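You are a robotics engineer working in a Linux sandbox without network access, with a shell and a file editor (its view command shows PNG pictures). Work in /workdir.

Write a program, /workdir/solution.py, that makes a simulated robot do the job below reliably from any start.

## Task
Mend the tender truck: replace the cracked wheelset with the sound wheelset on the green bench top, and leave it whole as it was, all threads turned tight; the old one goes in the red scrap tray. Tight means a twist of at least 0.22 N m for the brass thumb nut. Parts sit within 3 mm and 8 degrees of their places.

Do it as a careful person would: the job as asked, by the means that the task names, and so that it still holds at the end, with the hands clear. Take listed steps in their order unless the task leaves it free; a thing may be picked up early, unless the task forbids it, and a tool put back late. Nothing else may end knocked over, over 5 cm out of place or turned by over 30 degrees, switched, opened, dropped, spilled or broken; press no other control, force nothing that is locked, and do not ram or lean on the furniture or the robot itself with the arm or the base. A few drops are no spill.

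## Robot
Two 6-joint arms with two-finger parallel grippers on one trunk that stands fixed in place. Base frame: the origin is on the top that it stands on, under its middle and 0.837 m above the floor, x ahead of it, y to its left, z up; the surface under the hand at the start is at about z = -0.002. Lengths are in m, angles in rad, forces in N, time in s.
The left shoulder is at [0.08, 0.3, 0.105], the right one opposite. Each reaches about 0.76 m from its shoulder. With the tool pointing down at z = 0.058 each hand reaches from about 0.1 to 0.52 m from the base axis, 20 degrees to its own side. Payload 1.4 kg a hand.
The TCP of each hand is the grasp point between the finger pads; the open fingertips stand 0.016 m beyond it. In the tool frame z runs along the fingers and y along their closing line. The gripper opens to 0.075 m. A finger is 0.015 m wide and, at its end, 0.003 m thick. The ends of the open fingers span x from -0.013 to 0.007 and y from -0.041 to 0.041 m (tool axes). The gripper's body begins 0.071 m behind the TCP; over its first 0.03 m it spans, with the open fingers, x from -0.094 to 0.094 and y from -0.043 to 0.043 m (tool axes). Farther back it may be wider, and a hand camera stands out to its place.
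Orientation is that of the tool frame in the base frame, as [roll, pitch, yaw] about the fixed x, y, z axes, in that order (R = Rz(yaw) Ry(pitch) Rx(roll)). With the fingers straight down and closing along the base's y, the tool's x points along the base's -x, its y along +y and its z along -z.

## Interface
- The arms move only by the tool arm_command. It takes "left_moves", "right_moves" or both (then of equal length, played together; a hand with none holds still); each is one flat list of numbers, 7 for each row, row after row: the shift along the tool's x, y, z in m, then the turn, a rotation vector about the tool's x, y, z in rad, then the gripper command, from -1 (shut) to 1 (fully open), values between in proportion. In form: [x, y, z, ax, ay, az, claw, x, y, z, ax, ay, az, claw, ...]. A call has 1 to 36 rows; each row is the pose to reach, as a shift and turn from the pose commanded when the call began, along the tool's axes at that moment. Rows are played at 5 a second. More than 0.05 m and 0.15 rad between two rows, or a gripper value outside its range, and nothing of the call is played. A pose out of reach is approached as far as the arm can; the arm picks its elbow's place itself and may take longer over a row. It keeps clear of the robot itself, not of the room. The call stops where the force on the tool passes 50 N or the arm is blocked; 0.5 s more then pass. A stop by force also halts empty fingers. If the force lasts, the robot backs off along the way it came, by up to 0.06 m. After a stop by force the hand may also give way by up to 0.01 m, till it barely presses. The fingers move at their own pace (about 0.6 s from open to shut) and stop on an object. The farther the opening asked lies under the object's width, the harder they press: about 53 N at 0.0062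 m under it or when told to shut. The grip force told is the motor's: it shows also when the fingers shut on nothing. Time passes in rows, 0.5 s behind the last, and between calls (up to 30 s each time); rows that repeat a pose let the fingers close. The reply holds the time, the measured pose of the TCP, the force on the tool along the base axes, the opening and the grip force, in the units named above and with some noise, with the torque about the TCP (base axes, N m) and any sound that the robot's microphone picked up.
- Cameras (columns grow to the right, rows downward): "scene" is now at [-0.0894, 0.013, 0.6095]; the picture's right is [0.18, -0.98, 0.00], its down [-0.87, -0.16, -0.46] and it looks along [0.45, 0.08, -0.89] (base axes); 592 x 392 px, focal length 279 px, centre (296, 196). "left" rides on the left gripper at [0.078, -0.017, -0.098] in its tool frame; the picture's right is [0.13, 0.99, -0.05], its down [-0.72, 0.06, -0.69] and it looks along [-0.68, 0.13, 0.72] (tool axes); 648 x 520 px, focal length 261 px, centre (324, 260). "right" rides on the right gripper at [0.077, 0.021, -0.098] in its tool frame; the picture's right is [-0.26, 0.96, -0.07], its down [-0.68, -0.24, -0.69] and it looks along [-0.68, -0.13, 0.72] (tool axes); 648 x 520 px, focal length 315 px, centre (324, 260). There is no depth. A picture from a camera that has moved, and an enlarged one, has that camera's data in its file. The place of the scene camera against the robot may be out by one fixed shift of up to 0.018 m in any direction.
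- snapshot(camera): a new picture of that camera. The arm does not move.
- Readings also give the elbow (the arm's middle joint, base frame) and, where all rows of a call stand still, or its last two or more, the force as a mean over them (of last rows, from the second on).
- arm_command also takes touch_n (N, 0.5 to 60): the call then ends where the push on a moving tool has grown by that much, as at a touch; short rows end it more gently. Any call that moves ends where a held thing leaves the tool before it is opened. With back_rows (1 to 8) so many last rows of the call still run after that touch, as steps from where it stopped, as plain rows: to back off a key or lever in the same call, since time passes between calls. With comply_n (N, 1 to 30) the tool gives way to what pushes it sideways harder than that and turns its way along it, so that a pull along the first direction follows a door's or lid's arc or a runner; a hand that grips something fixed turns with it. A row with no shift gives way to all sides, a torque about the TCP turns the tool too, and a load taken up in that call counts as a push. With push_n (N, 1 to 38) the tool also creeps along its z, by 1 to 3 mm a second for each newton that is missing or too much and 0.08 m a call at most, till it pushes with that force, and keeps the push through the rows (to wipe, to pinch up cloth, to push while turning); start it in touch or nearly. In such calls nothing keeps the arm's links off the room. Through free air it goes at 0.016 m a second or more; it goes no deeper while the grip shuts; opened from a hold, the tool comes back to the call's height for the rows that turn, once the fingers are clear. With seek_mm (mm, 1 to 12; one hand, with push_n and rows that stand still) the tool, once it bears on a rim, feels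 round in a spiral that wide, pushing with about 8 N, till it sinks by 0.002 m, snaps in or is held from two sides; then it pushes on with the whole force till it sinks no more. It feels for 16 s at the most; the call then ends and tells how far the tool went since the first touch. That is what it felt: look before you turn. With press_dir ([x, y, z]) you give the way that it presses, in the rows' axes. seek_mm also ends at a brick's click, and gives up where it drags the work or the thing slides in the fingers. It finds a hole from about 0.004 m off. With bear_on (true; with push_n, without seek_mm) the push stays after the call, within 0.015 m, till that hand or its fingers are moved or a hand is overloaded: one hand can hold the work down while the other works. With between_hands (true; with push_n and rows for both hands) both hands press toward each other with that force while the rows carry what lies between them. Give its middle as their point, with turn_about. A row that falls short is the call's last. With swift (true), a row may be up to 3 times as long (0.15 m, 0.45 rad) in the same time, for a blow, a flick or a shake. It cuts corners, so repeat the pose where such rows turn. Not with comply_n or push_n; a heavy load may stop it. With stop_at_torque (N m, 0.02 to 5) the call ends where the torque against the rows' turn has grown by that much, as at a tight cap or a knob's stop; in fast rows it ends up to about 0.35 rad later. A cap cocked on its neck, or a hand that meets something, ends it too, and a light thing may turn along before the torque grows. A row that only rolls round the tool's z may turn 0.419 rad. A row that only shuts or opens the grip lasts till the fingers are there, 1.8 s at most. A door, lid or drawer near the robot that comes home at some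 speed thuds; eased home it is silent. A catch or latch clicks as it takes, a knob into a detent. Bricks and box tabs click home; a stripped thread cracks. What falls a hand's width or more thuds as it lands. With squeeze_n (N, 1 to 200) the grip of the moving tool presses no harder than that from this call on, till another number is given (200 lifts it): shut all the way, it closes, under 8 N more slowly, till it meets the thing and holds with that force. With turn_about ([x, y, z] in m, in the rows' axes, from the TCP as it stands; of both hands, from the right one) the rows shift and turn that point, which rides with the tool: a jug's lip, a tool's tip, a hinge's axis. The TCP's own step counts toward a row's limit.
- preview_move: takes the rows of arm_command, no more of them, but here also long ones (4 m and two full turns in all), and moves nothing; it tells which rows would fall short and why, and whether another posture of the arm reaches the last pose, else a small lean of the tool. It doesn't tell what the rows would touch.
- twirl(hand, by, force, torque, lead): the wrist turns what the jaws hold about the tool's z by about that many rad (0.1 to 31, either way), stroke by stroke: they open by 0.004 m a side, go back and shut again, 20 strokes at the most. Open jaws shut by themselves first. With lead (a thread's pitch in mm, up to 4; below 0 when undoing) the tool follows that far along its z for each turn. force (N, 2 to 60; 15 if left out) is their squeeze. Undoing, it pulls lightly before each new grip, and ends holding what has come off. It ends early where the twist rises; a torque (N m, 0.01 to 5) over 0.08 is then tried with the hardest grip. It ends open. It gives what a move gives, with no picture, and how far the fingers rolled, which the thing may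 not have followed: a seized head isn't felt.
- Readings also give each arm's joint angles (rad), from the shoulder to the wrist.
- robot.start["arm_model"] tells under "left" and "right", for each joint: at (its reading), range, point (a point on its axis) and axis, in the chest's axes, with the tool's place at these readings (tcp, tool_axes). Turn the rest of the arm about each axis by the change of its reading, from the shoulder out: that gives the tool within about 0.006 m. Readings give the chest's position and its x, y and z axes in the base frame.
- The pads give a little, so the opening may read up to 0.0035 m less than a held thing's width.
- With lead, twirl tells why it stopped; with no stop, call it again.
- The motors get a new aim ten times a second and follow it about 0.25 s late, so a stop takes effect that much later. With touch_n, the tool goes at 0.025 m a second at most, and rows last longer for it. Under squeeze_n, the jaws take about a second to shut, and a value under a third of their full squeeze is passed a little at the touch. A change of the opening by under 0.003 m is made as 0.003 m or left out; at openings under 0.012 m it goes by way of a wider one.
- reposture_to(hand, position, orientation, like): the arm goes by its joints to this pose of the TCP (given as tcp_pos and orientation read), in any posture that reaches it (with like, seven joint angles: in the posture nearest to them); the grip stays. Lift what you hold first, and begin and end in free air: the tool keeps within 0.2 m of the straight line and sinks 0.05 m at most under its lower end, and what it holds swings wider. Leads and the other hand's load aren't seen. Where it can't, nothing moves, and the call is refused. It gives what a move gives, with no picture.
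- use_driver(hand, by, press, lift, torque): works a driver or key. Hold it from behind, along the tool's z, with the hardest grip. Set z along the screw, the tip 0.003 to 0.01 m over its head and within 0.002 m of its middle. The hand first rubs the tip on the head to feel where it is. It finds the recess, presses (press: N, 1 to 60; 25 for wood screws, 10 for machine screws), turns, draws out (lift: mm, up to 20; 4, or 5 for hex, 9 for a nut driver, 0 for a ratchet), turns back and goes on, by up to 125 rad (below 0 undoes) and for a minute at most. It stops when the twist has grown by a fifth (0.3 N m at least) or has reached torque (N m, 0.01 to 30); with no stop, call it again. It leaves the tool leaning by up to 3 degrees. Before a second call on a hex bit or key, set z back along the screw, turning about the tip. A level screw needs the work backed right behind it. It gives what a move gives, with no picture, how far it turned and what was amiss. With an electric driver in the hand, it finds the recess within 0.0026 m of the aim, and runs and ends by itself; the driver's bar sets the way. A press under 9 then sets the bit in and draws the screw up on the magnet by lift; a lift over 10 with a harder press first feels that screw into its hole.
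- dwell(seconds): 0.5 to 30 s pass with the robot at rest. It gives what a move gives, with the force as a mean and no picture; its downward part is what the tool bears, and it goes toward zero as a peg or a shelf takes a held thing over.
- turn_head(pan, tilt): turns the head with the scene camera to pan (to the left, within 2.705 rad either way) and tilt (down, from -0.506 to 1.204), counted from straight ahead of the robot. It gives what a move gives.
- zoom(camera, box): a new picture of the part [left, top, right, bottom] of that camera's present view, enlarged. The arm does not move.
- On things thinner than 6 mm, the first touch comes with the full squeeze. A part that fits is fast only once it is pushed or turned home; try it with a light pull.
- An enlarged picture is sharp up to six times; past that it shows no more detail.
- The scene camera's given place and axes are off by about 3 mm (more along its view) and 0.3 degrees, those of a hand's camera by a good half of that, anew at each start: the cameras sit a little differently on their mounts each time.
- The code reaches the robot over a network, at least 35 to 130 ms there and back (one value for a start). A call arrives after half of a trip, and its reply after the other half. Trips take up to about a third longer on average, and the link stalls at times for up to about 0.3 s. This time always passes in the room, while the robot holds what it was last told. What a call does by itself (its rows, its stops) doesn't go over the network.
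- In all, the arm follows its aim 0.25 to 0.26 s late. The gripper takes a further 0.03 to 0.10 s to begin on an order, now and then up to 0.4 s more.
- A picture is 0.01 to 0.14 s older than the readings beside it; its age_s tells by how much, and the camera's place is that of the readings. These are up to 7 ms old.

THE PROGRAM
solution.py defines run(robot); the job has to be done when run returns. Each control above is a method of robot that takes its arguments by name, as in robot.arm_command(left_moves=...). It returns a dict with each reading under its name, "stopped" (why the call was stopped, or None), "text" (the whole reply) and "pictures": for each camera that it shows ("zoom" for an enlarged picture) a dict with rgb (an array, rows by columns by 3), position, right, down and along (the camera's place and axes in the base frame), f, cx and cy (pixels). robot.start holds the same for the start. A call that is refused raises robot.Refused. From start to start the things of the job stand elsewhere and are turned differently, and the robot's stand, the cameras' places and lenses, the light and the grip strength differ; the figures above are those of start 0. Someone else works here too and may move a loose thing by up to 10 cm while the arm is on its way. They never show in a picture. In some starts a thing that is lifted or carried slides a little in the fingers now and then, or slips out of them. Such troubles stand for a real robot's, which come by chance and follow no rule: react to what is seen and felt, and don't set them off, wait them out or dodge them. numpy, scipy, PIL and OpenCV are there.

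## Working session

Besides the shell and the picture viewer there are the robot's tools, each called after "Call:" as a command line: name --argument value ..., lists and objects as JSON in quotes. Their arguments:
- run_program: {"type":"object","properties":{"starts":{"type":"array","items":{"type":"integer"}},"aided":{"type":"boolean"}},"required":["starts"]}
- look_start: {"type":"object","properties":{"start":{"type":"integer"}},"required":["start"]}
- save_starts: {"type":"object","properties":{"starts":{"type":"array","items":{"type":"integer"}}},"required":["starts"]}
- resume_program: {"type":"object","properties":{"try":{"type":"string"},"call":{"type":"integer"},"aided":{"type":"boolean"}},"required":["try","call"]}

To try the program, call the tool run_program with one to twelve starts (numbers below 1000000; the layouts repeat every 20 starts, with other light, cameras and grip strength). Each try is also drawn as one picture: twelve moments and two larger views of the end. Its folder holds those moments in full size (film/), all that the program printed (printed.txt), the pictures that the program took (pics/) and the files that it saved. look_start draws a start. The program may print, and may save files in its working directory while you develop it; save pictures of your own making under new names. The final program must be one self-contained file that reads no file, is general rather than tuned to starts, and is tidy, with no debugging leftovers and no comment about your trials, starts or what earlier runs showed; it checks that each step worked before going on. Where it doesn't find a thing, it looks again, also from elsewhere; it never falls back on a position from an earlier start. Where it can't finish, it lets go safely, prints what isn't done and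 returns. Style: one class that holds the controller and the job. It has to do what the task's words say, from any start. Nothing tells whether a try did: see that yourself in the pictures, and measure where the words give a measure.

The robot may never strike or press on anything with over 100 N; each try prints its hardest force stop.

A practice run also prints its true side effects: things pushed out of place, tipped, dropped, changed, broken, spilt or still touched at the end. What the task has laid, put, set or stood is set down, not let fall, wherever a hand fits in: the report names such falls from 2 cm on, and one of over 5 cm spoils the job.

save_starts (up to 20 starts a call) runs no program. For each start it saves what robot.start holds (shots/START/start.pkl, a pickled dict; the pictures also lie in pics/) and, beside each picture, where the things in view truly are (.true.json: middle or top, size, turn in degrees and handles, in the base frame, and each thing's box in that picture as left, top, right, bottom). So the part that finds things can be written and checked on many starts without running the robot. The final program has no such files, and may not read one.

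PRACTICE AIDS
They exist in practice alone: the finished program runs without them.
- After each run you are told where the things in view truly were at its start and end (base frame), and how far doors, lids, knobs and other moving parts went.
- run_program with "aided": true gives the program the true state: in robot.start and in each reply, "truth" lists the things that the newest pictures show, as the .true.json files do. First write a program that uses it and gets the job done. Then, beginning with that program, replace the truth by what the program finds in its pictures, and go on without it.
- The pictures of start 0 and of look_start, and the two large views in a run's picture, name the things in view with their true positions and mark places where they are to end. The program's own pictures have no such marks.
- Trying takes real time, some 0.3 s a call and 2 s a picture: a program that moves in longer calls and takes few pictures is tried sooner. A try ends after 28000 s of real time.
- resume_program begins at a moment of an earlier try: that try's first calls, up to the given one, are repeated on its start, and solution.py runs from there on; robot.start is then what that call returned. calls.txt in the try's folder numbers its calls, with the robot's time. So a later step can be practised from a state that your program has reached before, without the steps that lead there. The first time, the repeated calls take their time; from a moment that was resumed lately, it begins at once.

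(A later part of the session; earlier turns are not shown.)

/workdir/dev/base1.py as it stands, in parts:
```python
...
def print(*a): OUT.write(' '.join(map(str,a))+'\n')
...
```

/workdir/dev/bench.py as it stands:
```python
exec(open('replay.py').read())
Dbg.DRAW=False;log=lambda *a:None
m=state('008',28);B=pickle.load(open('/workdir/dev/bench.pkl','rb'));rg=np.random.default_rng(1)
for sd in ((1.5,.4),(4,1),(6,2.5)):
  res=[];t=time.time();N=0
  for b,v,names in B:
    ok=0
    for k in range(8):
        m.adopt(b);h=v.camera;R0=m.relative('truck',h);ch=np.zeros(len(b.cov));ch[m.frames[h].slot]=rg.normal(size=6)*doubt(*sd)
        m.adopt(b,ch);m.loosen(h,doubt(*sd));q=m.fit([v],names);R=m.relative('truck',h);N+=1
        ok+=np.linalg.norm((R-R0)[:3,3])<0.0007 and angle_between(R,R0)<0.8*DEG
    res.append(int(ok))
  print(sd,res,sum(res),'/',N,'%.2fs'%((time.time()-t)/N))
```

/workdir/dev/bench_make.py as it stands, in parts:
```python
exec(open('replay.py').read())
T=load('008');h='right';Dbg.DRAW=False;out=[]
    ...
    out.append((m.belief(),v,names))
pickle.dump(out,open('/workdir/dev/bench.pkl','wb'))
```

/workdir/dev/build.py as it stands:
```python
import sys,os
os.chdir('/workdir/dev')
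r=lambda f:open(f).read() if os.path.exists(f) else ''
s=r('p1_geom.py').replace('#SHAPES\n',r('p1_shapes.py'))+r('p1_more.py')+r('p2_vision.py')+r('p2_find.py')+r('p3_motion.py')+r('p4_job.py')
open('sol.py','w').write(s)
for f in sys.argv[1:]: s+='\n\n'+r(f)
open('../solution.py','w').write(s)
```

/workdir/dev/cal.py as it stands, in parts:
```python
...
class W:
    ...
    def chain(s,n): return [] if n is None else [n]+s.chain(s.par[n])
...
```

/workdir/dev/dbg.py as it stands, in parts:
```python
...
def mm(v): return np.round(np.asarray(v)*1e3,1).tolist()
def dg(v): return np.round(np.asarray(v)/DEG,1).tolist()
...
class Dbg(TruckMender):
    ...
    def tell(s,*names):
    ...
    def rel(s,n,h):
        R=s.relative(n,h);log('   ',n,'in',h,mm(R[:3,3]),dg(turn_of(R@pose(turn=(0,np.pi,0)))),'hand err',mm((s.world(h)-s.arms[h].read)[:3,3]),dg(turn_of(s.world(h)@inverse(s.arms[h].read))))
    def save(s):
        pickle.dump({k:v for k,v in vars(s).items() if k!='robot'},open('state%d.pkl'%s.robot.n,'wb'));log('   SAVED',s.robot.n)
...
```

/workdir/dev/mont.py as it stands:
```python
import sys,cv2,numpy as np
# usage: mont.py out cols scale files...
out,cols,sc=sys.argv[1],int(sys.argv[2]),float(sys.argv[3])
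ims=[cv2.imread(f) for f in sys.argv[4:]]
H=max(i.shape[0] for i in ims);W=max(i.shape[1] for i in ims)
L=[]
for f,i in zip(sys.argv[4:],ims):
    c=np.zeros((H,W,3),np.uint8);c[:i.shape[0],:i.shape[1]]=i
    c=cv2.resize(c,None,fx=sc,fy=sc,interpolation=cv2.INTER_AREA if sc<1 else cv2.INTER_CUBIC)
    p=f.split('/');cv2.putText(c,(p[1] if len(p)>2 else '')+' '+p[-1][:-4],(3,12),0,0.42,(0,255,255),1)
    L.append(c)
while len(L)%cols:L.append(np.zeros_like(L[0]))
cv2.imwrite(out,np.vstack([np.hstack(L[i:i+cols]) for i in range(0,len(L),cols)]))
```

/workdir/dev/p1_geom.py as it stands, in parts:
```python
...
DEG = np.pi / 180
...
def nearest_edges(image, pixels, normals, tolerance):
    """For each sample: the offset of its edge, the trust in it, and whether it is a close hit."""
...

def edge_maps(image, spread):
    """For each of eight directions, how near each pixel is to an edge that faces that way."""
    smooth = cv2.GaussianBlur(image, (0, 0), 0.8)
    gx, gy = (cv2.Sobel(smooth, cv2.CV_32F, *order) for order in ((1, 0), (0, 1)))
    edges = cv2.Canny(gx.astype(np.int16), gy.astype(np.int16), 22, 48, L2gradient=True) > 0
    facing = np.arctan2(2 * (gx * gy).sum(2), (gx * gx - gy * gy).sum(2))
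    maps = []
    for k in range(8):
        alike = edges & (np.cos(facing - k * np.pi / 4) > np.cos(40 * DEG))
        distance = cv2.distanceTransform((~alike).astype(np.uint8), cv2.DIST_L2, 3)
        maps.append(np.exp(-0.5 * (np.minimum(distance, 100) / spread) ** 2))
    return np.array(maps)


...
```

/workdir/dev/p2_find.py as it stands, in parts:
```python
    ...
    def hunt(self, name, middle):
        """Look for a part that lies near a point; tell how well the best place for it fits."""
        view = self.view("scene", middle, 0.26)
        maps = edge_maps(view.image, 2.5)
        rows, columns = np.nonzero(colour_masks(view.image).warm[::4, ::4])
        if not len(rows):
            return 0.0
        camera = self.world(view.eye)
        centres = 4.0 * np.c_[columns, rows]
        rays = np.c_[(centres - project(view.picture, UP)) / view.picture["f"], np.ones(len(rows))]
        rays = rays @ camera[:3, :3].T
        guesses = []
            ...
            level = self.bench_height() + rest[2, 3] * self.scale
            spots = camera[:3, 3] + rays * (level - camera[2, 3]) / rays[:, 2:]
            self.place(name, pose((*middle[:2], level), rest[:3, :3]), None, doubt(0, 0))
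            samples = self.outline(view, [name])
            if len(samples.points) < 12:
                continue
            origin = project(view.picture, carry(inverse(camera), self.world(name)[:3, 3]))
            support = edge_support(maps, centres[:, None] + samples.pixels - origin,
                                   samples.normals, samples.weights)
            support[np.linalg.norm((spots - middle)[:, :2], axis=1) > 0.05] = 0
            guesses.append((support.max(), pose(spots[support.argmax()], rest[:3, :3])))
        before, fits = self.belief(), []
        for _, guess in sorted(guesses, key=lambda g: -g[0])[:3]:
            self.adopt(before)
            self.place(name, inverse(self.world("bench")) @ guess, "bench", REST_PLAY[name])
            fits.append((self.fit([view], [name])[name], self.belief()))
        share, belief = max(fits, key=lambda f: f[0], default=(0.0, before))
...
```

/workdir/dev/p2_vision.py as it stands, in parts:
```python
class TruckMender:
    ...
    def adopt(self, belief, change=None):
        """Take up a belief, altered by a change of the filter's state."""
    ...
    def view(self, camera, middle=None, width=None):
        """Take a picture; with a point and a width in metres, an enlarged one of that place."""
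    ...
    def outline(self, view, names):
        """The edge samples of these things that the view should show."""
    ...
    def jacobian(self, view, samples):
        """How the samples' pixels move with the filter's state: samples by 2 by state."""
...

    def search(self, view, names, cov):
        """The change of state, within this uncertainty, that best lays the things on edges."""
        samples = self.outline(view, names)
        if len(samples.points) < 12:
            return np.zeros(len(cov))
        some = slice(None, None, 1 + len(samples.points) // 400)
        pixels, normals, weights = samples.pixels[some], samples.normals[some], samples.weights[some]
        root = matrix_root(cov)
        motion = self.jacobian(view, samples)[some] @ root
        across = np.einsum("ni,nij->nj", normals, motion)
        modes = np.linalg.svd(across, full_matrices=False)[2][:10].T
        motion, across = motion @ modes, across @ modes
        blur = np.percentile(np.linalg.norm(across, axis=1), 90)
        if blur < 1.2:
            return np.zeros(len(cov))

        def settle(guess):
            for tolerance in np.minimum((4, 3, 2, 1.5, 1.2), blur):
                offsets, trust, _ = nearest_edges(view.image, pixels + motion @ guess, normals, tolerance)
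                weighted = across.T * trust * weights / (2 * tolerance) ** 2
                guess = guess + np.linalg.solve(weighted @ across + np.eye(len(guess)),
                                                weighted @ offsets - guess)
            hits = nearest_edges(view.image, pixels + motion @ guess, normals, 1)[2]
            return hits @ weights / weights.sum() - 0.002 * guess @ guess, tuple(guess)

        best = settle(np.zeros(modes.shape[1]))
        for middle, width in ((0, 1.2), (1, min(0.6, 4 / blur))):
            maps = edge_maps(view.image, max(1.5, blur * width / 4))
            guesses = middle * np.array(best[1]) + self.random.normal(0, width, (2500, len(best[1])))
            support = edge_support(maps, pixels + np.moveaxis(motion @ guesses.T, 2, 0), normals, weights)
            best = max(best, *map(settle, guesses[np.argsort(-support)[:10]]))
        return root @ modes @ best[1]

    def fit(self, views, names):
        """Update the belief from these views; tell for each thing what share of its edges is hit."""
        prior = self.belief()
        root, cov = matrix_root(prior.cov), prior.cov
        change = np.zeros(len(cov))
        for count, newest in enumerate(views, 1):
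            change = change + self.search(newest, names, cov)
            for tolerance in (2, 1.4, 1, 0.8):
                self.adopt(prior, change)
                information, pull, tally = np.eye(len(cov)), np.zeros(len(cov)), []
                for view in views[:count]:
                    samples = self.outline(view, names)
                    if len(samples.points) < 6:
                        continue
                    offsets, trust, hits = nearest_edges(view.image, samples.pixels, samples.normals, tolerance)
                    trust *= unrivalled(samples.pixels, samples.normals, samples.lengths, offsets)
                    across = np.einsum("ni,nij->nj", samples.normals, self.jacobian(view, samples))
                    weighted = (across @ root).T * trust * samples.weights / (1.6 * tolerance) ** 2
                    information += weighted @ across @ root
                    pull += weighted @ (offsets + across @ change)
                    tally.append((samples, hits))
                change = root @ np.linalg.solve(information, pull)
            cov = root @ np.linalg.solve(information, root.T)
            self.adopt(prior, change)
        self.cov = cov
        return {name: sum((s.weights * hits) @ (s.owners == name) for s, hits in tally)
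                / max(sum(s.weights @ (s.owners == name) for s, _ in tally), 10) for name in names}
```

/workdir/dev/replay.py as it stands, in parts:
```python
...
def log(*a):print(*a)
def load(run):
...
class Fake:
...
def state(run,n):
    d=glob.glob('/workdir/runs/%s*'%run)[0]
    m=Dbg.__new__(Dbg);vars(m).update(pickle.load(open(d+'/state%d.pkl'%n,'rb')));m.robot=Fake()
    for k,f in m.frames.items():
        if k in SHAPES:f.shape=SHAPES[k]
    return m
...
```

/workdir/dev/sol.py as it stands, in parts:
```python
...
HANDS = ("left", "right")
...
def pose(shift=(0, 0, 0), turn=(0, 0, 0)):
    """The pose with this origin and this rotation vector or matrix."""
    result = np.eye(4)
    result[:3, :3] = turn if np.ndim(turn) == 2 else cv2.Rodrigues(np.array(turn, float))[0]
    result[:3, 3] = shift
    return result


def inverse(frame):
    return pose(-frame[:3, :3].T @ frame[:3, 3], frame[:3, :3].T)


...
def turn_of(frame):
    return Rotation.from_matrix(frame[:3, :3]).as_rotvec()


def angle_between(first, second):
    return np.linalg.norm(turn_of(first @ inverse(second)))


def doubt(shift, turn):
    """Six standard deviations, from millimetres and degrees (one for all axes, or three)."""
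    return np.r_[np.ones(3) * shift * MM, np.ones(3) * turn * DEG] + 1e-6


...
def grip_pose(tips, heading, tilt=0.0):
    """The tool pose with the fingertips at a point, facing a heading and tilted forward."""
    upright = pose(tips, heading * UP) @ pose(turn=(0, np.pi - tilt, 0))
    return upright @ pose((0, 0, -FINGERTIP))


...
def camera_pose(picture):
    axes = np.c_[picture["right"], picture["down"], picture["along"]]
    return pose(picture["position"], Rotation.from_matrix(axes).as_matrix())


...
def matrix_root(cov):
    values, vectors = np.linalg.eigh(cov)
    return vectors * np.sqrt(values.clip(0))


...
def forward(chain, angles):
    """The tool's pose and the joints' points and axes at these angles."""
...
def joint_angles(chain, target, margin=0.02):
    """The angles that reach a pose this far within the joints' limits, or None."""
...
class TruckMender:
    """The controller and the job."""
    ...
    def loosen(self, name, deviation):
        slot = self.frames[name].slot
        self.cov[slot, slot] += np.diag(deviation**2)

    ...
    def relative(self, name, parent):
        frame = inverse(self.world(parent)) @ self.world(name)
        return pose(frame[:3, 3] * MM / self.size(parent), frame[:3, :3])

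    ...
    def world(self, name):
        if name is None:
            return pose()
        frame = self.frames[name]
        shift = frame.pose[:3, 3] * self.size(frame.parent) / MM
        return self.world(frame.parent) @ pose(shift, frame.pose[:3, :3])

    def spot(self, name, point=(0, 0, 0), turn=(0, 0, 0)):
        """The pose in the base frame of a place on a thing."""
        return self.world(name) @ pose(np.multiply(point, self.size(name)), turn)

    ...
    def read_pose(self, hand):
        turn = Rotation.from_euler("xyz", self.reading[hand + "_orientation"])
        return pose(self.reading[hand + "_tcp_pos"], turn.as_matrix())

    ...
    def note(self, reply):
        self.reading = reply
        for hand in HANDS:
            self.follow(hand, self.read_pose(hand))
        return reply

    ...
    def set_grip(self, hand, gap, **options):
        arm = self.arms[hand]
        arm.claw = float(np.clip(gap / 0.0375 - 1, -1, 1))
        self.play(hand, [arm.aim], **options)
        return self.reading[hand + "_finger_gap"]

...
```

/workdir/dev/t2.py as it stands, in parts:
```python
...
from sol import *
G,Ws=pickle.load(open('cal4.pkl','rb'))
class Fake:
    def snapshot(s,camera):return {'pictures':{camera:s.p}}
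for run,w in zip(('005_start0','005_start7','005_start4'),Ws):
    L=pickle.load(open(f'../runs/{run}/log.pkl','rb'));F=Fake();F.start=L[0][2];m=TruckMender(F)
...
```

```bash
cd /workdir/dev; python3 - <<'E'
s=open('p1_geom.py').read()
a=s.index('def edge_maps(');
s=s[:a]+'''def edge_maps(image):
    """For each of eight directions, how far each pixel is from an edge that faces that way."""
    smooth = cv2.GaussianBlur(image, (0, 0), 0.8)
    gx, gy = (cv2.Sobel(smooth, cv2.CV_32F, *order) for order in ((1, 0), (0, 1)))
    edges = cv2.Canny(gx.astype(np.int16), gy.astype(np.int16), 22, 48, L2gradient=True) > 0
    facing = np.arctan2(2 * (gx * gy).sum(2), (gx * gx - gy * gy).sum(2))
    maps = []
    for k in range(8):
        alike = edges & (np.cos(facing - k * np.pi / 4) > np.cos(40 * DEG))
        maps.append(cv2.distanceTransform((~alike).astype(np.uint8), cv2.DIST_L2, 3))
    return np.minimum(maps, 200)


def edge_support(maps, pixels, normals, weights, spread):
    """How well each of many placings of the same samples lies on edges."""
    direction = np.round(np.arctan2(normals[:, 1], normals[:, 0]) * 8 / np.pi).astype(int) % 8
    height, width = maps.shape[1:]
    column, row = np.moveaxis(np.int32(pixels + 0.5), -1, 0)
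    inside = (column >= 0) & (column < width) & (row >= 0) & (row < height)
    distances = maps.take((direction * height + row) * width + column, mode="clip")
    return np.where(inside, np.exp(-0.5 * (distances / spread) ** 2), 0.25) @ weights / weights.sum()
'''
open('p1_geom.py','w').write(s)
s=open('p2_vision.py').read()
a=s.index('    def search(');b=s.index('    def fit(')
s=s[:a]+'''    def search(self, view, names, cov):
        """The change of state, within this uncertainty, that best lays the things on edges."""
        samples = self.outline(view, names)
        if len(samples.points) < 12:
            return np.zeros(len(cov))
        some = self.random.permutation(len(samples.points))[:400]
        pixels, normals, weights = samples.pixels[some], samples.normals[some], samples.weights[some]
        root = matrix_root(cov)
        motion = self.jacobian(view, samples)[some] @ root
        across = np.einsum("ni,nij->nj", normals, motion)
        modes = np.linalg.svd(across, full_matrices=False)[2][:12].T
        motion, across = np.float32(motion @ modes), across @ modes
        blur = np.percentile(np.linalg.norm(across, axis=1), 95)
        if blur < 1.2:
            return np.zeros(len(cov))

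        def settle(guess):
            for tolerance in np.minimum((3, 2.5, 2, 1.5, 1.2), blur):
                offsets, trust, _ = nearest_edges(view.image, pixels + motion @ guess, normals, tolerance)
                weighted = across.T * trust * weights / (2 * tolerance) ** 2
                guess = guess + np.linalg.solve(weighted @ across + np.eye(len(guess)),
                                                weighted @ offsets - guess)
            hits = nearest_edges(view.image, pixels + motion @ guess, normals, 1)[2]
            return hits @ weights / weights.sum() - 0.003 * guess @ guess, tuple(guess)

        maps, sway = edge_maps(view.image), np.percentile(np.abs(across), 90, axis=0) + 1e-6
        leaders, step, spread = np.zeros((1, len(sway))), 1.2 * np.minimum(1, 4 * sway / blur), blur / 4
        for _ in range(2 + int(1.5 * np.log2(blur))):
            spread = max(spread, 1.3)
            guesses = self.random.choice(leaders, 1000) + step * self.random.normal(size=(1000, len(sway)))
            guesses = np.vstack([leaders, guesses])
            placings = np.float32(pixels) + np.tensordot(np.float32(guesses), motion, (1, 2))
            scores = edge_support(maps, placings, normals, weights, spread) - 0.002 * (guesses**2).sum(1)
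            leaders = []
            while len(leaders) < 12 and np.isfinite(scores.max()):
                leaders.append(guesses[scores.argmax()])
                scores[np.linalg.norm((guesses - leaders[-1]) * sway, axis=1) < 2.5 * spread] = -np.inf
            step, spread = np.minimum(1.2 * spread / sway, 0.5), 0.75 * spread
        return root @ modes @ max(map(settle, [np.zeros(len(sway)), *leaders[:8]]))[1]

'''+s[b:]
open('p2_vision.py','w').write(s)
s=open('p2_find.py').read()
s=s.replace('edge_maps(view.image, 2.5)','edge_maps(view.image)').replace('samples.normals, samples.weights)','samples.normals, samples.weights, 2.5)')
open('p2_find.py','w').write(s)
E
python3 build.py dbg.py x2.py; export OMP_NUM_THREADS=1;python3 bench.py
```

```text
(1.5, 0.4) [8, 8, 8, 8, 8, 8, 8, 8] 64 / 64 0.27s
(4, 1) [8, 8, 8, 8, 8, 7, 7, 8] 62 / 64 0.29s
(6, 2.5) [7, 8, 8, 7, 7, 4, 8, 8] 57 / 64 0.29s
```

```bash
cd /workdir/dev; python3 - <<'E'
s=open('p2_vision.py').read()
s=s.replace('''            change = change + self.search(newest, names, cov)
''','''            for width in (1, 0.4):
                change = change + self.search(newest, names, width**2 * cov)
                self.adopt(prior, change)
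''')
open('p2_vision.py','w').write(s)
s=open('bench.py').read()
s=s.replace("        ok+=np.linalg.norm((R-R0)[:3,3])<0.0007 and angle_between(R,R0)<0.8*DEG\n","        good=np.linalg.norm((R-R0)[:3,3])<0.0007 and angle_between(R,R0)<0.8*DEG;ok+=good\n        if not good:print('   bad',len(res),mm(ch[m.frames[h].slot][:3]),dg(ch[m.frames[h].slot][3:]),mm((R-R0)[:3,3]),dg(angle_between(R,R0)),np.round(list(q.values()),2))\n").replace('range(8)','range(12)')
open('bench.py','w').write(s)
E
python3 build.py dbg.py x2.py; export OMP_NUM_THREADS=1;python3 bench.py
```

```text
(1.5, 0.4) [12, 12, 12, 12, 12, 12, 12, 12] 96 / 96 0.41s
(4, 1) [12, 12, 12, 12, 12, 12, 12, 12] 96 / 96 0.44s
(6, 2.5) [12, 12, 12, 12, 12, 12, 12, 12] 96 / 96 0.46s
```

```bash
cd /workdir/dev; cat > t4.py <<'E'
import sys;sys.path.insert(0,'/workdir/dev')
import pickle,cal
G,Ws=pickle.load(open('cal4.pkl','rb'))
exec(open('replay.py').read())
def J(chain,read):
    q=joint_angles(chain,read,-0.2);t,p,a=forward(chain,q);return np.hstack([np.cross(a,t[:3,3]-p),a]).T,q
def err(true,read):return np.r_[(true-read)[:3,3],turn_of(true@inverse(read))]
def show(rows,chain):
    prev=None
    for read,true in rows:
        j,q=J(chain,read);e=err(true,read);d=np.linalg.solve(j,e)
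        s='q%s e%s%s dq%s'%(np.round(q,1).tolist(),mm(e[:3]),dg(e[3:]),dg(d))
        if prev:
            a=e-prev[0];b=e-j@prev[1];s+=' base %.1f/%.1f joint %.1f/%.1f'%(np.linalg.norm(a[:3])*1e3,np.linalg.norm(a[3:])/DEG,np.linalg.norm(b[:3])*1e3,np.linalg.norm(b[3:])/DEG)
        prev=(e,d);print(s.replace(', ',' '))
for run,w in zip(('005_start0','005_start7','005_start4'),Ws):
    L=pickle.load(open(f'/workdir/runs/{run}/log.pkl','rb'));F=Fake();F.start=L[0][2];m=TruckMender(F)
    for h in HANDS:
        rows=[]
        for P in w.pics[1:]:
            if P['hand']==h:
                m.reading=P['read'];rows.append((m.read_pose(h),w.world(P['cam'])@inverse(m.arms[h].mount)))
        print(run,h);show(rows,m.arms[h].chain)
m=state('008',28);rows=[]
for b,v,n in pickle.load(open('/workdir/dev/bench.pkl','rb')):
    m.adopt(b);rows.append((camera_pose(v.picture)@inverse(m.arms['right'].mount),m.world('right')))
show(rows,m.arms['right'].chain)
E
OMP_NUM_THREADS=1 python3 t4.py
```

```text
005_start0 left
q[0.7 0.2 1.5 1.4 1.6 -0.9] e[3.8 2.5 2.9][2.5 -0.5 -1.6] dq[0.5 1.2 -1.7 1.7 2.2 -1.1]
q[0.8 0.4 1.3 1.4 1.6 -0.7] e[4.9 2.8 2.0][2.2 -0.9 -1.7] dq[0.3 1.2 -1.7 1.6 2.1 -1.5] base 1.4/0.5 joint 1.5/0.3
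q[0.9 0.5 1.1 1.5 1.6 -0.7] e[4.5 3.0 0.8][2.5 -1.0 -1.7] dq[0.3 1.4 -1.9 1.9 2.2 -1.6] base 1.2/0.3 joint 0.4/0.4
q[0.9 0.5 1.1 1.4 1.6 -0.7] e[4.4 2.6 1.8][2.5 -1.1 -1.7] dq[0.4 1.4 -2.2 2.0 2.4 -1.3] base 1.0/0.1 joint 1.0/0.2
q[0.8 0.6 1.0 1.5 1.6 0.0] e[2.2 1.8 0.6][2.5 -0.9 -2.0] dq[0.7 1.7 -2.6 2.3 2.3 -1.3] base 2.6/0.4 joint 2.5/0.3
q[0.8 0.6 1.1 1.5 1.6 0.8] e[1.0 1.3 -0.8][2.7 -0.7 -2.0] dq[0.9 1.8 -2.7 2.2 2.4 -1.1] base 1.9/0.2 joint 1.1/0.1
q[0.7 0.4 1.3 1.4 1.6 1.5] e[0.5 1.0 -1.5][2.5 -0.6 -2.2] dq[0.8 1.6 -2.3 1.9 2.2 -1.3] base 0.9/0.3 joint 0.6/0.3
q[0.9 0.4 1.4 1.4 1.6 0.9] e[3.2 2.7 -0.9][2.6 -1.0 -1.7] dq[0.6 1.6 -2.2 2.0 2.5 -1.1] base 3.2/0.6 joint 2.1/0.5
q[0.9 0.1 1.6 1.4 1.6 0.1] e[4.3 3.4 1.4][2.5 -0.9 -1.7] dq[0.5 1.3 -1.6 1.6 2.3 -1.2] base 2.6/0.2 joint 1.8/0.2
005_start0 right
q[0.8 0.3 1.4 1.4 1.6 -0.8] e[-1.2 5.2 -3.2][0.8 -1.0 0.1] dq[0.8 -0.7 1.5 -2.1 0.1 0.7]
q[0.9 0.5 1.1 1.5 1.6 -0.7] e[-1.6 5.1 -4.1][0.9 -0.9 0.2] dq[0.7 -0.8 2.0 -2.5 0.1 0.5] base 0.9/0.2 joint 1.7/0.1
q[1.0 0.6 0.9 1.5 1.6 -0.6] e[-1.8 5.3 -4.3][0.8 -0.6 0.2] dq[0.6 -0.7 2.2 -2.5 0.1 0.4] base 0.4/0.3 joint 1.3/0.2
q[1.0 0.7 0.9 1.5 1.6 -0.6] e[-2.3 5.3 -4.3][0.9 -0.9 0.2] dq[0.8 -1.0 2.6 -2.8 0.3 0.5] base 0.5/0.3 joint 0.5/0.3
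q[0.9 0.7 0.9 1.5 1.6 0.1] e[-2.6 5.7 -4.3][0.7 -0.8 0.4] dq[0.8 -0.8 2.2 -2.5 0.3 0.4] base 0.5/0.3 joint 0.6/0.3
q[0.8 0.6 1.0 1.5 1.6 0.8] e[-2.1 4.7 -3.8][0.6 -1.0 0.5] dq[0.8 -0.9 2.3 -2.4 0.3 0.3] base 1.3/0.1 joint 1.1/0.1
q[0.8 0.5 1.2 1.4 1.6 1.6] e[-2.2 4.0 -3.5][0.7 -1.0 0.5] dq[0.7 -1.0 2.2 -2.4 0.3 0.3] base 0.8/0.1 joint 0.5/0.1
q[0.9 0.5 1.2 1.5 1.6 0.9] e[-0.6 4.4 -4.2][0.8 -0.9 0.2] dq[0.6 -0.6 1.7 -2.3 0.3 0.4] base 1.7/0.3 joint 1.8/0.3
q[0.9 0.3 1.5 1.4 1.6 0.1] e[-1.9 4.9 -4.3][0.7 -0.9 0.2] dq[0.9 -0.5 1.4 -2.1 0.3 0.7] base 1.4/0.1 joint 2.1/0.1
005_start7 left
q[0.8 0.1 1.7 1.4 1.6 -0.7] e[-0.1 3.8 -1.4][0.6 0.7 2.5] dq[-0.8 0.5 -0.1 0.5 -0.1 1.6]
q[1.0 0.3 1.5 1.4 1.6 -0.6] e[-0.6 3.5 -1.8][0.6 0.6 2.2] dq[-0.6 0.3 0.2 0.4 -0.2 1.6] base 0.7/0.3 joint 1.8/0.3
q[1.1 0.5 1.2 1.5 1.6 -0.5] e[0.7 4.2 -1.9][0.6 0.5 2.4] dq[-0.7 0.2 0.3 0.4 -0.2 1.7] base 1.5/0.3 joint 1.0/0.3
q[1.0 0.5 1.3 1.4 1.6 -0.5] e[-0.1 4.9 -2.2][0.9 0.6 2.3] dq[-0.6 0.3 0.3 0.5 -0.1 1.7] base 1.1/0.3 joint 1.0/0.3
q[1.0 0.5 1.3 1.4 1.6 0.2] e[-0.6 2.9 -2.1][0.8 0.8 2.1] dq[-0.5 0.4 0.0 0.7 -0.2 1.6] base 2.1/0.3 joint 1.1/0.3
q[0.9 0.4 1.4 1.3 1.6 0.9] e[0.2 2.8 -2.5][0.9 0.8 2.1] dq[-0.5 0.4 0.2 0.6 -0.1 1.6] base 0.8/0.1 joint 0.6/0.1
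q[0.9 0.3 1.6 1.3 1.6 1.6] e[1.2 3.5 -2.5][0.6 0.7 2.1] dq[-0.6 0.1 0.5 0.4 -0.1 1.6] base 1.3/0.2 joint 0.6/0.2
q[1.0 0.3 1.5 1.3 1.6 1.0] e[2.0 3.8 -1.9][0.8 0.7 2.5] dq[-0.9 0.2 0.3 0.6 -0.1 1.6] base 1.1/0.4 joint 1.5/0.4
q[1.0 0.0 1.8 1.3 1.6 0.3] e[1.2 3.5 -0.9][0.7 0.6 2.5] dq[-1.1 0.2 0.1 0.6 -0.2 1.5] base 1.2/0.1 joint 1.3/0.1
005_start7 right
q[0.9 0.1 1.7 1.4 1.6 -0.7] e[1.2 5.6 -0.5][0.1 -1.8 -1.0] dq[1.1 0.1 -0.0 -1.3 1.3 2.2]
q[1.0 0.3 1.4 1.4 1.6 -0.6] e[0.9 5.8 -2.0][0.3 -1.7 -1.0] dq[0.9 0.2 0.2 -1.5 1.3 1.8] base 1.6/0.2 joint 2.0/0.1
q[1.1 0.5 1.1 1.5 1.6 -0.5] e[0.7 6.1 -2.4][0.4 -1.8 -1.0] dq[0.8 0.2 0.2 -1.6 1.4 1.8] base 0.5/0.1 joint 0.8/0.1
q[1.1 0.5 1.2 1.4 1.6 -0.5] e[0.4 5.6 -2.5][0.3 -1.7 -0.9] dq[0.8 0.2 0.3 -1.5 1.3 1.7] base 0.7/0.1 joint 0.5/0.1
q[1.0 0.5 1.2 1.4 1.6 0.2] e[0.1 5.0 -2.9][0.1 -1.8 -0.6] dq[0.9 -0.1 0.6 -1.6 1.4 1.5] base 0.7/0.3 joint 1.3/0.3
q[0.9 0.5 1.3 1.4 1.6 0.9] e[0.2 3.5 -3.0][0.0 -1.7 -0.6] dq[0.8 -0.5 1.1 -1.7 1.3 1.5] base 1.5/0.1 joint 1.6/0.1
q[0.9 0.3 1.5 1.3 1.6 1.7] e[-0.7 2.8 -1.9][0.2 -1.7 -0.7] dq[0.9 -0.9 1.4 -1.8 1.1 1.6] base 1.5/0.2 joint 1.8/0.3
q[1.0 0.3 1.5 1.3 1.6 1.0] e[1.7 3.0 -2.9][0.3 -1.8 -1.0] dq[0.6 -0.5 1.0 -1.7 1.4 1.6] base 2.6/0.3 joint 3.2/0.4
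q[1.1 0.1 1.7 1.3 1.6 0.3] e[1.2 5.1 -2.5][0.4 -1.8 -1.0] dq[0.9 -0.1 0.4 -1.5 1.4 1.9] base 2.2/0.1 joint 2.8/0.1
005_start4 left
q[0.9 0.2 1.6 1.4 1.6 -0.7] e[-0.3 -4.3 -2.2][-0.1 -2.1 -1.0] dq[1.5 -0.7 1.3 -2.0 1.6 0.5]
q[1.0 0.4 1.3 1.4 1.6 -0.6] e[-1.0 -4.8 -3.4][-0.3 -2.3 -1.0] dq[1.4 -0.8 1.8 -2.5 1.8 0.4] base 1.5/0.3 joint 2.1/0.2
q[1.1 0.5 1.1 1.4 1.6 -0.5] e[-1.7 -5.4 -4.1][-0.1 -2.1 -0.9] dq[1.4 -0.5 1.7 -2.3 1.9 0.3] base 1.1/0.3 joint 1.5/0.4
q[1.1 0.6 1.1 1.4 1.6 -0.5] e[-1.7 -5.4 -4.1][-0.2 -2.2 -1.1] dq[1.4 -0.6 1.8 -2.5 1.8 0.3] base 0.1/0.2 joint 0.2/0.1
q[1.0 0.6 1.1 1.5 1.6 0.2] e[-3.1 -5.3 -5.0][-0.0 -2.0 -1.2] dq[1.5 -0.6 1.9 -2.4 1.7 0.3] base 1.6/0.3 joint 1.5/0.2
q[0.9 0.5 1.2 1.4 1.6 0.9] e[-4.3 -6.2 -5.1][0.0 -1.9 -1.3] dq[1.7 -0.4 1.5 -2.2 1.6 0.4] base 1.5/0.2 joint 2.0/0.1
q[0.9 0.4 1.4 1.3 1.6 1.7] e[-3.8 -6.6 -4.1][0.1 -2.0 -1.2] dq[1.8 -0.3 1.1 -2.0 1.7 0.6] base 1.2/0.2 joint 1.4/0.2
q[1.0 0.4 1.4 1.4 1.6 1.1] e[-2.9 -5.8 -4.8][-0.1 -2.0 -0.9] dq[1.6 -0.1 1.0 -1.9 1.6 0.7] base 1.4/0.4 joint 1.3/0.3
q[1.1 0.2 1.6 1.3 1.6 0.3] e[-2.8 -5.4 -4.0][-0.1 -2.2 -0.8] dq[2.0 -0.2 0.9 -1.8 1.9 1.2] base 0.9/0.2 joint 1.8/0.2
005_start4 right
q[0.8 0.0 1.8 1.4 1.6 -0.8] e[-5.4 8.3 1.1][3.7 -1.5 -0.7] dq[1.0 -2.7 1.8 -2.8 -1.5 1.7]
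q[0.9 0.2 1.6 1.4 1.6 -0.6] e[-7.0 8.9 0.0][3.8 -1.1 -0.6] dq[1.1 -2.7 2.7 -3.7 -1.4 1.7] base 2.0/0.5 joint 3.6/0.2
q[1.0 0.4 1.3 1.4 1.6 -0.5] e[-7.4 9.4 -0.3][3.8 -0.9 -0.6] dq[1.1 -2.7 3.3 -4.3 -1.2 1.7] base 0.7/0.2 joint 2.6/0.2
q[1.0 0.4 1.4 1.4 1.6 -0.5] e[-7.7 9.2 0.2][3.8 -0.9 -0.6] dq[1.1 -2.7 3.1 -4.1 -1.2 1.7] base 0.6/0.1 joint 0.6/0.1
q[0.9 0.4 1.4 1.4 1.6 0.1] e[-9.7 10.1 0.2][3.9 -1.4 -0.4] dq[1.5 -3.4 4.1 -4.7 -1.2 1.9] base 2.2/0.5 joint 2.9/0.3
q[0.9 0.4 1.5 1.3 1.6 0.9] e[-10.2 11.3 1.7][3.5 -2.1 -0.3] dq[2.0 -3.5 4.0 -4.5 -0.7 2.3] base 2.0/0.8 joint 2.1/0.5
q[0.8 0.2 1.6 1.3 1.6 1.6] e[-9.2 13.2 4.4][3.3 -2.2 -0.3] dq[2.4 -3.0 2.8 -3.8 -0.7 2.7] base 3.4/0.2 joint 3.7/0.1
q[1.0 0.2 1.6 1.3 1.6 1.0] e[-10.1 11.6 2.0][3.8 -1.5 -0.8] dq[2.1 -3.0 2.9 -3.9 -0.8 2.8] base 3.0/0.8 joint 1.2/0.4
q[1.0 -0.0 1.8 1.3 1.6 0.2] e[-11.2 10.8 0.6][4.0 -1.3 -0.6] dq[2.5 -3.0 2.2 -3.2 -1.1 3.1] base 2.0/0.4 joint 4.3/0.3
q[0.8 0.4 1.4 1.4 1.6 0.9] e[2.2 -7.8 -0.0][-2.3 1.0 -2.3] dq[-0.8 1.1 -1.4 2.6 1.0 1.4]
q[0.8 0.4 1.5 1.2 1.6 0.9] e[2.0 -8.4 -0.2][-2.5 1.1 -2.3] dq[-0.8 1.0 -1.3 2.8 1.1 1.4] base 0.7/0.2 joint 0.9/0.2
q[0.8 0.4 1.6 1.2 1.6 0.9] e[2.1 -8.4 -0.2][-2.5 1.0 -2.3] dq[-0.8 1.0 -1.3 2.7 1.1 1.4] base 0.1/0.1 joint 0.1/0.1
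q[1.0 0.4 1.6 1.2 1.6 -0.9] e[1.0 -11.6 -0.7][-2.5 0.8 -2.3] dq[-0.9 0.6 -0.5 2.3 0.9 1.3] base 3.5/0.3 joint 2.6/0.2
q[0.8 0.4 1.6 1.2 1.6 0.9] e[1.0 -7.6 -0.3][-2.5 1.1 -2.0] dq[-0.6 1.1 -1.3 2.8 1.1 1.3] base 4.1/0.5 joint 2.4/0.4
q[1.0 0.3 1.6 1.2 1.6 -0.9] e[0.6 -11.5 -1.1][-2.4 0.9 -2.1] dq[-0.9 0.5 -0.3 2.1 0.7 1.2] base 4.0/0.3 joint 2.9/0.4
q[1.0 0.3 1.6 1.2 1.5 -0.9] e[0.2 -11.2 -1.3][-2.5 0.8 -2.1] dq[-0.8 0.6 -0.3 2.2 0.8 1.3] base 0.6/0.2 joint 0.5/0.2
q[0.8 0.4 1.6 1.2 1.6 0.9] e[0.8 -7.4 -0.3][-2.5 1.0 -1.9] dq[-0.5 1.1 -1.3 2.8 1.1 1.4] base 4.0/0.3 joint 2.7/0.3
```

```bash
cd /workdir/dev
cat > x3.py <<'E'
RESUME=('008_start1',102)
def trial(m):
    h='right';a=m.arms[h];p=m.world('nut')[:3,3]
    v=p-a.chain.points[0];hd=np.arctan2(v[1],v[0])
    names=['jig','truck',*m.seats]
    T=lambda d:grip_pose(m.spot('nut',(0,0,3))[:3,3],hd+d)
    def look():
        m.loosen('nut',doubt((.1,.1,1),0));m.loosen('truck',doubt((.5,.5,.5),(.3,.2,.3)));m.loosen('keeper',doubt((.3,.3,0),(0,0,.5)))
        m.fit([m.view(h),m.view('scene',p,0.26)],names);m.rel('nut',h);m.tell('nut');log('   truck',mm(m.relative('truck','jig')[:3,3]))
    def rows(L,**o):
        r=m.note(m.robot.arm_command(**{h+'_moves':[float(x) for z,t,c in L for x in(0,0,z,0,0,t,c)]},**o))
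        a.aim=a.read if r['stopped'] else a.aim@pose((0,0,L[-1][0]),(0,0,L[-1][1]));a.claw=L[-1][2]
    m.settle(h,T(-1.2));m.set_grip(h,0.036,squeeze_n=200);op=a.claw
    for i in range(26):
        m.settle(h,T(-1.2),.0012)
        rows([(0,0,-1)]+[(-.0004*k/6,-.4*k,-1) for k in range(1,7)]+[(-.0035,-2.4,-1)])
        z0=m.relative('nut','truck')[2,3]
        look()
        if m.relative('nut','truck')[2,3]>z0+.0015 or z0>.0195:break
        rows([(.0031,0,-1),(.0031,0,op)]+[(.0031,.4*k,op) for k in range(1,7)])
        look();m.save()
    m.save()
E
python3 build.py dbg.py x3.py
```

```text
(no output)
```

Call:
resume_program --try "008_start1" --call 102 --aided true

```text
start 1: the program ran to its end; ended at 280 s after 178 calls; force stops 0; side effects: the hand isn't clear of tt keeper; picture: runs/009_start1/film.png
truly, at the start (base frame, m): sound wheelset middle [0.285, 0.011, 0.046], turned -92.0 degrees; sound wheelset middle [0.177, -0.231, 0.024], turned -71.0 degrees; maple keeper plate middle [0.283, -0.043, 0.055], turned -92.0 degrees; brass thumb nut middle [0.283, -0.043, 0.067], turned -92.0 degrees; cracked wheelset middle [0.281, -0.096, 0.046], turned -92.0 degrees; red scrap tray top [0.294, 0.16, -0.001], turned -93.0 degrees; tender truck leaflet middle [0.499, -0.14, 0.122], turned -93.0 degrees; round smokebox front middle [0.288, -0.427, 0.016], turned -80.0 degrees; red scrap tray middle [0.294, 0.16, 0.008], turned -93.0 degrees; notched wheelset holder middle [0.178, -0.231, 0.012], turned -71.0 degrees; walnut tender truck middle [0.283, -0.043, 0.036], turned -92.0 degrees; brass bell middle [0.161, -0.466, 0.02], turned -92.0 degrees; tall oak dome middle [0.159, -0.517, 0.024], turned -92.0 degrees; long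 dowel-hole holder middle [0.158, -0.539, 0.003], turned -92.0 degrees; red headlamp middle [0.157, -0.568, 0.019], turned -2.0 degrees; banded locomotive boiler middle [0.284, -0.655, 0.047], turned -92.0 degrees
truly, at the end (base frame, m): sound wheelset middle [0.285, 0.01, 0.046], turned -92.0 degrees; sound wheelset middle [0.177, -0.231, 0.024], turned -71.0 degrees; maple keeper plate middle [0.283, -0.043, 0.055], turned -92.0 degrees; brass thumb nut middle [0.284, -0.043, 0.073], turned 170.0 degrees; cracked wheelset middle [0.281, -0.097, 0.046], turned -92.0 degrees; red scrap tray top [0.294, 0.16, -0.001], turned -93.0 degrees; walnut tender truck middle [0.284, -0.043, 0.036], turned -92.0 degrees; red scrap tray middle [0.294, 0.16, 0.008], turned -93.0 degrees; notched wheelset holder middle [0.178, -0.231, 0.012], turned -71.0 degrees; tender truck leaflet middle [0.499, -0.14, 0.122], turned -93.0 degrees; round smokebox front middle [0.288, -0.427, 0.016], turned -80.0 degrees; brass bell middle [0.161, -0.466, 0.02], turned -92.0 degrees
```

```bash
cd /workdir/runs/009_start1; cat > ../../dev/o.sh <<'E'
#!/bin/bash
cat /workdir/runs/$1*/out.txt | sed 's/arm_c //; s/, / /g; s/^ *//' | cut -c1-${2:-190}
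E
chmod +x ../../dev/o.sh; ../../dev/o.sh 009 | grep "nut in truck" | cut -c1-90; ../../dev/o.sh 009 | tail -26; tail -3 calls.txt
```

```text
nut in truck [-0.0 -0.2 10.7] [-0.2 0.1 0.0] | true [0.283 -0.043 0.07] 7.0 1 err [-1.9 0.
nut in truck [0.0 -0.1 12.0] [-0.2 0.1 0.0] | true [0.284 -0.043 0.069] 7.0 0 err [-2.8 0.
nut in truck [-0.0 -0.1 11.9] [-0.2 0.1 0.0] | true [0.283 -0.043 0.07] 144.0 1 err [-2.5 
nut in truck [-0.0 -0.0 12.6] [-0.2 0.1 0.0] | true [0.283 -0.043 0.07] 144.0 0 err [-2.0 
nut in truck [-0.0 0.0 11.9] [-0.2 0.1 0.0] | true [0.283 -0.043 0.07] -80.0 1 err [-2.4 0
nut in truck [-0.0 0.1 13.1] [-0.2 0.1 0.0] | true [0.283 -0.043 0.07] -79.0 0 err [-1.9 0
nut in truck [-0.0 0.2 12.5] [-0.2 0.1 0.0] | true [0.283 -0.043 0.071] 57.0 1 err [-2.4 -
nut in truck [-0.1 0.3 13.5] [-0.3 0.1 0.0] | true [0.284 -0.043 0.07] 57.0 0 err [-2.9 0.
nut in truck [-0.1 0.4 12.6] [-0.3 0.1 0.0] | true [0.283 -0.043 0.071] -166.0 1 err [-2.4
nut in truck [-0.1 0.5 13.7] [-0.3 0.1 0.0] | true [0.283 -0.043 0.071] -166.0 0 err [-2.1
nut in truck [-0.1 0.6 12.6] [-0.3 0.1 0.0] | true [0.283 -0.043 0.071] -30.0 0 err [-1.8 
nut in truck [-0.1 0.8 13.7] [-0.3 0.1 -0.0] | true [0.283 -0.043 0.071] -30.0 0 err [-1.8
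nut in truck [-0.1 0.8 13.0] [-0.3 0.1 -0.0] | true [0.283 -0.043 0.072] 107.0 1 err [-2.1
nut in truck [-0.1 0.9 14.0] [-0.3 0.1 -0.0] | true [0.283 -0.043 0.072] 107.0 0 err [-1.7
nut in truck [-0.1 0.8 14.0] [-0.3 0.1 -0.0] | true [0.283 -0.043 0.072] -116.0 0 err [-1.
nut in truck [-0.1 0.8 14.8] [-0.3 0.1 -0.0] | true [0.284 -0.043 0.072] -116.0 0 err [-2.
nut in truck [-0.1 0.8 14.6] [-0.3 0.1 -0.0] | true [0.283 -0.043 0.073] 20.0 1 err [-1.7 
nut in truck [0.0 0.8 15.1] [-0.3 0.1 -0.0] | true [0.284 -0.043 0.072] 20.0 0 err [-2.6 0
nut in truck [0.0 0.8 15.0] [-0.3 0.1 -0.0] | true [0.283 -0.043 0.073] 157.0 1 err [-2.1 
nut in truck [0.1 0.8 15.6] [-0.3 0.1 -0.0] | true [0.283 -0.043 0.073] 157.0 0 err [-1.9 
nut in truck [0.1 0.7 16.1] [-0.3 0.1 -0.0] | true [0.283 -0.044 0.074] -67.0 1 err [-2.0 
nut in truck [0.1 0.7 15.9] [-0.4 0.1 -0.0] | true [0.283 -0.044 0.073] -67.0 0 err [-2.3 
nut in truck [0.1 0.8 15.4] [-0.3 0.1 -0.0] | true [0.284 -0.044 0.075] 70.0 1 err [-3.1 1
nut in truck [0.1 0.9 15.8] [-0.4 0.1 -0.0] | true [0.284 -0.044 0.073] 70.0 0 err [-2.9 0
nut in truck [0.1 0.9 15.6] [-0.4 0.1 -0.0] | true [0.283 -0.044 0.075] -153.0 1 err [-2.1
nut in truck [0.1 1.0 15.8] [-0.4 0.1 -0.0] | true [0.284 -0.044 0.073] -153.0 0 err [-2.9
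nut in truck [0.1 0.9 16.3] [-0.3 0.1 -0.0] | true [0.284 -0.044 0.076] -16.0 1 err [-2.9 
nut in truck [0.0 1.0 15.6] [-0.4 0.1 -0.0] | true [0.284 -0.044 0.073] -16.0 0 err [-2.7 
nut in truck [0.0 1.0 15.0] [-0.3 0.1 -0.0] | true [0.284 -0.044 0.074] 121.0 1 err [-2.9 
nut in truck [0.0 1.1 15.7] [-0.3 0.1 -0.0] | true [0.284 -0.044 0.073] 121.0 0 err [-2.9 
nut in truck [0.0 1.0 15.8] [-0.3 0.1 -0.0] | true [0.284 -0.044 0.075] -104.0 1 err [-3.1
nut in truck [-0.1 1.1 15.7] [-0.3 0.1 -0.0] | true [0.284 -0.043 0.073] -103.0 0 err [-3.
nut in truck [-0.1 1.1 15.1] [-0.3 0.1 -0.0] | true [0.284 -0.044 0.074] 34.0 1 err [-2.9 
nut in truck [-0.0 1.1 15.4] [-0.3 0.1 -0.0] | true [0.284 -0.044 0.073] 34.0 0 err [-3.0 
nut in truck [-0.0 1.1 15.3] [-0.3 0.1 -0.0] | true [0.284 -0.043 0.073] 171.0 2 err [-2.9
nut in truck [-0.1 1.2 15.4] [-0.3 0.1 -0.0] | true [0.284 -0.043 0.073] 171.0 0 err [-2.5
nut in truck [-0.1 1.1 16.2] [-0.3 0.1 -0.0] | true [0.284 -0.044 0.076] -52.0 1 err [-2.5
nut in truck [-0.3 1.1 15.6] [-0.3 0.1 -0.0] | true [0.284 -0.043 0.073] -52.0 0 err [-2.4
nut in truck [-0.3 1.0 15.8] [-0.3 0.1 -0.0] | true [0.284 -0.044 0.075] 84.0 1 err [-2.7 
nut in truck [-0.2 1.0 15.4] [-0.3 0.1 -0.0] | true [0.284 -0.044 0.073] 84.0 0 err [-2.8 
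nut in truck [-0.2 1.0 15.3] [-0.3 0.1 -0.0] | true [0.284 -0.044 0.074] -139.0 1 err [-2.
nut in truck [-0.1 1.0 15.4] [-0.3 0.1 -0.0] | true [0.284 -0.044 0.073] -139.0 0 err [-2.
nut in truck [-0.1 1.0 15.4] [-0.3 0.1 -0.0] | true [0.284 -0.044 0.075] -3.0 1 err [-2.9 
nut in truck [-0.1 1.0 15.5] [-0.3 0.1 -0.0] | true [0.284 -0.044 0.073] -2.0 0 err [-2.9 
nut in truck [-0.1 1.0 15.6] [-0.3 0.1 -0.0] | true [0.284 -0.044 0.075] 134.0 2 err [-2.9
nut in truck [-0.1 1.0 15.5] [-0.3 0.1 -0.0] | true [0.284 -0.044 0.073] 134.0 0 err [-3.0
nut in truck [-0.1 1.0 15.8] [-0.3 0.1 -0.0] | true [0.284 -0.044 0.076] -89.0 2 err [-2.6
nut in truck [-0.2 1.0 15.0] [-0.3 0.1 -0.0] | true [0.284 -0.043 0.073] -100.0 0 err [-2.
nut in truck [-0.2 1.0 14.9] [-0.3 0.1 -0.0] | true [0.284 -0.044 0.074] 37.0 2 err [-2.6 
nut in truck [-0.2 1.0 14.9] [-0.3 0.1 -0.0] | true [0.284 -0.044 0.073] 36.0 0 err [-2.4 
nut in truck [-0.2 1.0 15.3] [-0.3 0.1 -0.0] | true [0.284 -0.044 0.076] 171.0 2 err [-2.2
nut in truck [-0.2 1.0 14.9] [-0.3 0.1 -0.0] | true [0.284 -0.043 0.073] 170.0 0 err [-2.0
SAVED 267
268 268s r n1 aim[280.7 -35.3 91.0]  at [280.4 -36.0 90.4] F [-0.3 -0.2 0.3] Tz 0.04 gap 35.4 0.1 q [1.18 1.06]  
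269 270s r n8 aim[280.6 -35.5 94.5]  at [281.5 -32.6 91.5] F [0.2 1.9 -0.1] Tz -0.05 gap 24.4 50.2 q [1.18 -1.1]  
fit@271 right+scene jig=0.91 truck=0.40 nut=0.44 keeper=0.74 cracked=0.65 sound=0.71 s=0.9815
nut in right [-1.1 -0.6 20.1] [-0.2 -3.8 -150.9] hand err [-0.9 -11.9 -1.4] [-1.7 -0.7 -2.8]
nut in truck [-0.2 1.0 14.9] [-0.3 0.1 -0.0] | true [0.284 -0.044 0.074] 37.0 2 err [-2.6 1.2 3.8]
truck [0.4 -0.8 56.6]
272 274s r n8 aim[280.7 -35.3 91.4]  at [280.1 -35.2 90.4] F [4.0 3.7 2.3] Tz 0.03 gap 36.2 0.1 q [1.18 1.06]  
fit@274 right+scene jig=0.87 truck=0.39 nut=0.79 keeper=0.92 cracked=0.73 sound=0.71 s=0.9815
nut in right [-0.9 0.3 18.8] [0.5 1.0 72.7] hand err [0.8 -7.6 -0.9] [-2.5 1.6 -2.2]
nut in truck [-0.2 1.0 14.9] [-0.3 0.1 -0.0] | true [0.284 -0.044 0.073] 36.0 0 err [-2.4 1.0 4.6]
truck [0.5 -0.7 56.4]
SAVED 274
275 277s r n8 aim[280.6 -35.5 94.9]  at [281.5 -33.3 92.4] F [-0.3 1.0 -0.6] Tz -0.07 gap 24.4 49.8 q [1.19 -1.1]  
fit@277 right+scene jig=0.90 truck=0.41 nut=0.37 keeper=0.75 cracked=0.63 sound=0.70 s=0.9815
nut in right [-1.4 -0.9 20.2] [0.1 -3.3 -151.0] hand err [-0.7 -11.9 -1.7] [-1.8 -0.5 -2.7]
nut in truck [-0.2 1.0 15.3] [-0.3 0.1 -0.0] | true [0.284 -0.044 0.076] 171.0 2 err [-2.2 1.0 2.1]
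truck [0.4 -0.4 56.5]
278 280s r n8 aim[280.7 -35.4 91.8]  at [280.9 -34.2 91.8] F [4.6 4.1 2.1] Tz 0.01 gap 36.5 0.1 q [1.19 1.05]  
fit@280 right+scene jig=0.87 truck=0.42 nut=0.83 keeper=0.93 cracked=0.69 sound=0.72 s=0.9815
nut in right [-0.9 -0.4 20.7] [-0.4 0.0 73.1] hand err [1.1 -8.0 -1.1] [-2.3 2.3 -2.2]
nut in truck [-0.2 1.0 14.9] [-0.3 0.1 -0.0] | true [0.284 -0.043 0.073] 170.0 0 err [-2.0 0.0 4.2]
truck [0.5 -0.1 56.0]
SAVED 280
SAVED 280
real 284 s
278 279.9 s arm_command
279 279.9 s snapshot
280 280.0 s zoom
```

```bash
cd /workdir/runs/009_start1; python3 ../../dev/mont.py /tmp/a.png 2 0.85 f277_0r.jpg f277_1s.jpg f280_0r.jpg f280_1s.jpg; head -3 calls.txt; grep -c . calls.txt; ls state* | tr '\n' ' '
```

```text
1 2.2 s arm_command
2 2.2 s snapshot
3 4.5 s arm_command
280
state114.pkl state121.pkl state127.pkl state133.pkl state139.pkl state147.pkl state154.pkl state160.pkl state166.pkl state172.pkl state178.pkl state184.pkl state190.pkl state197.pkl state207.pkl state214.pkl state220.pkl state229.pkl state236.pkl state242.pkl state248.pkl state254.pkl state261.pkl state267.pkl state274.pkl state280.pkl 
```

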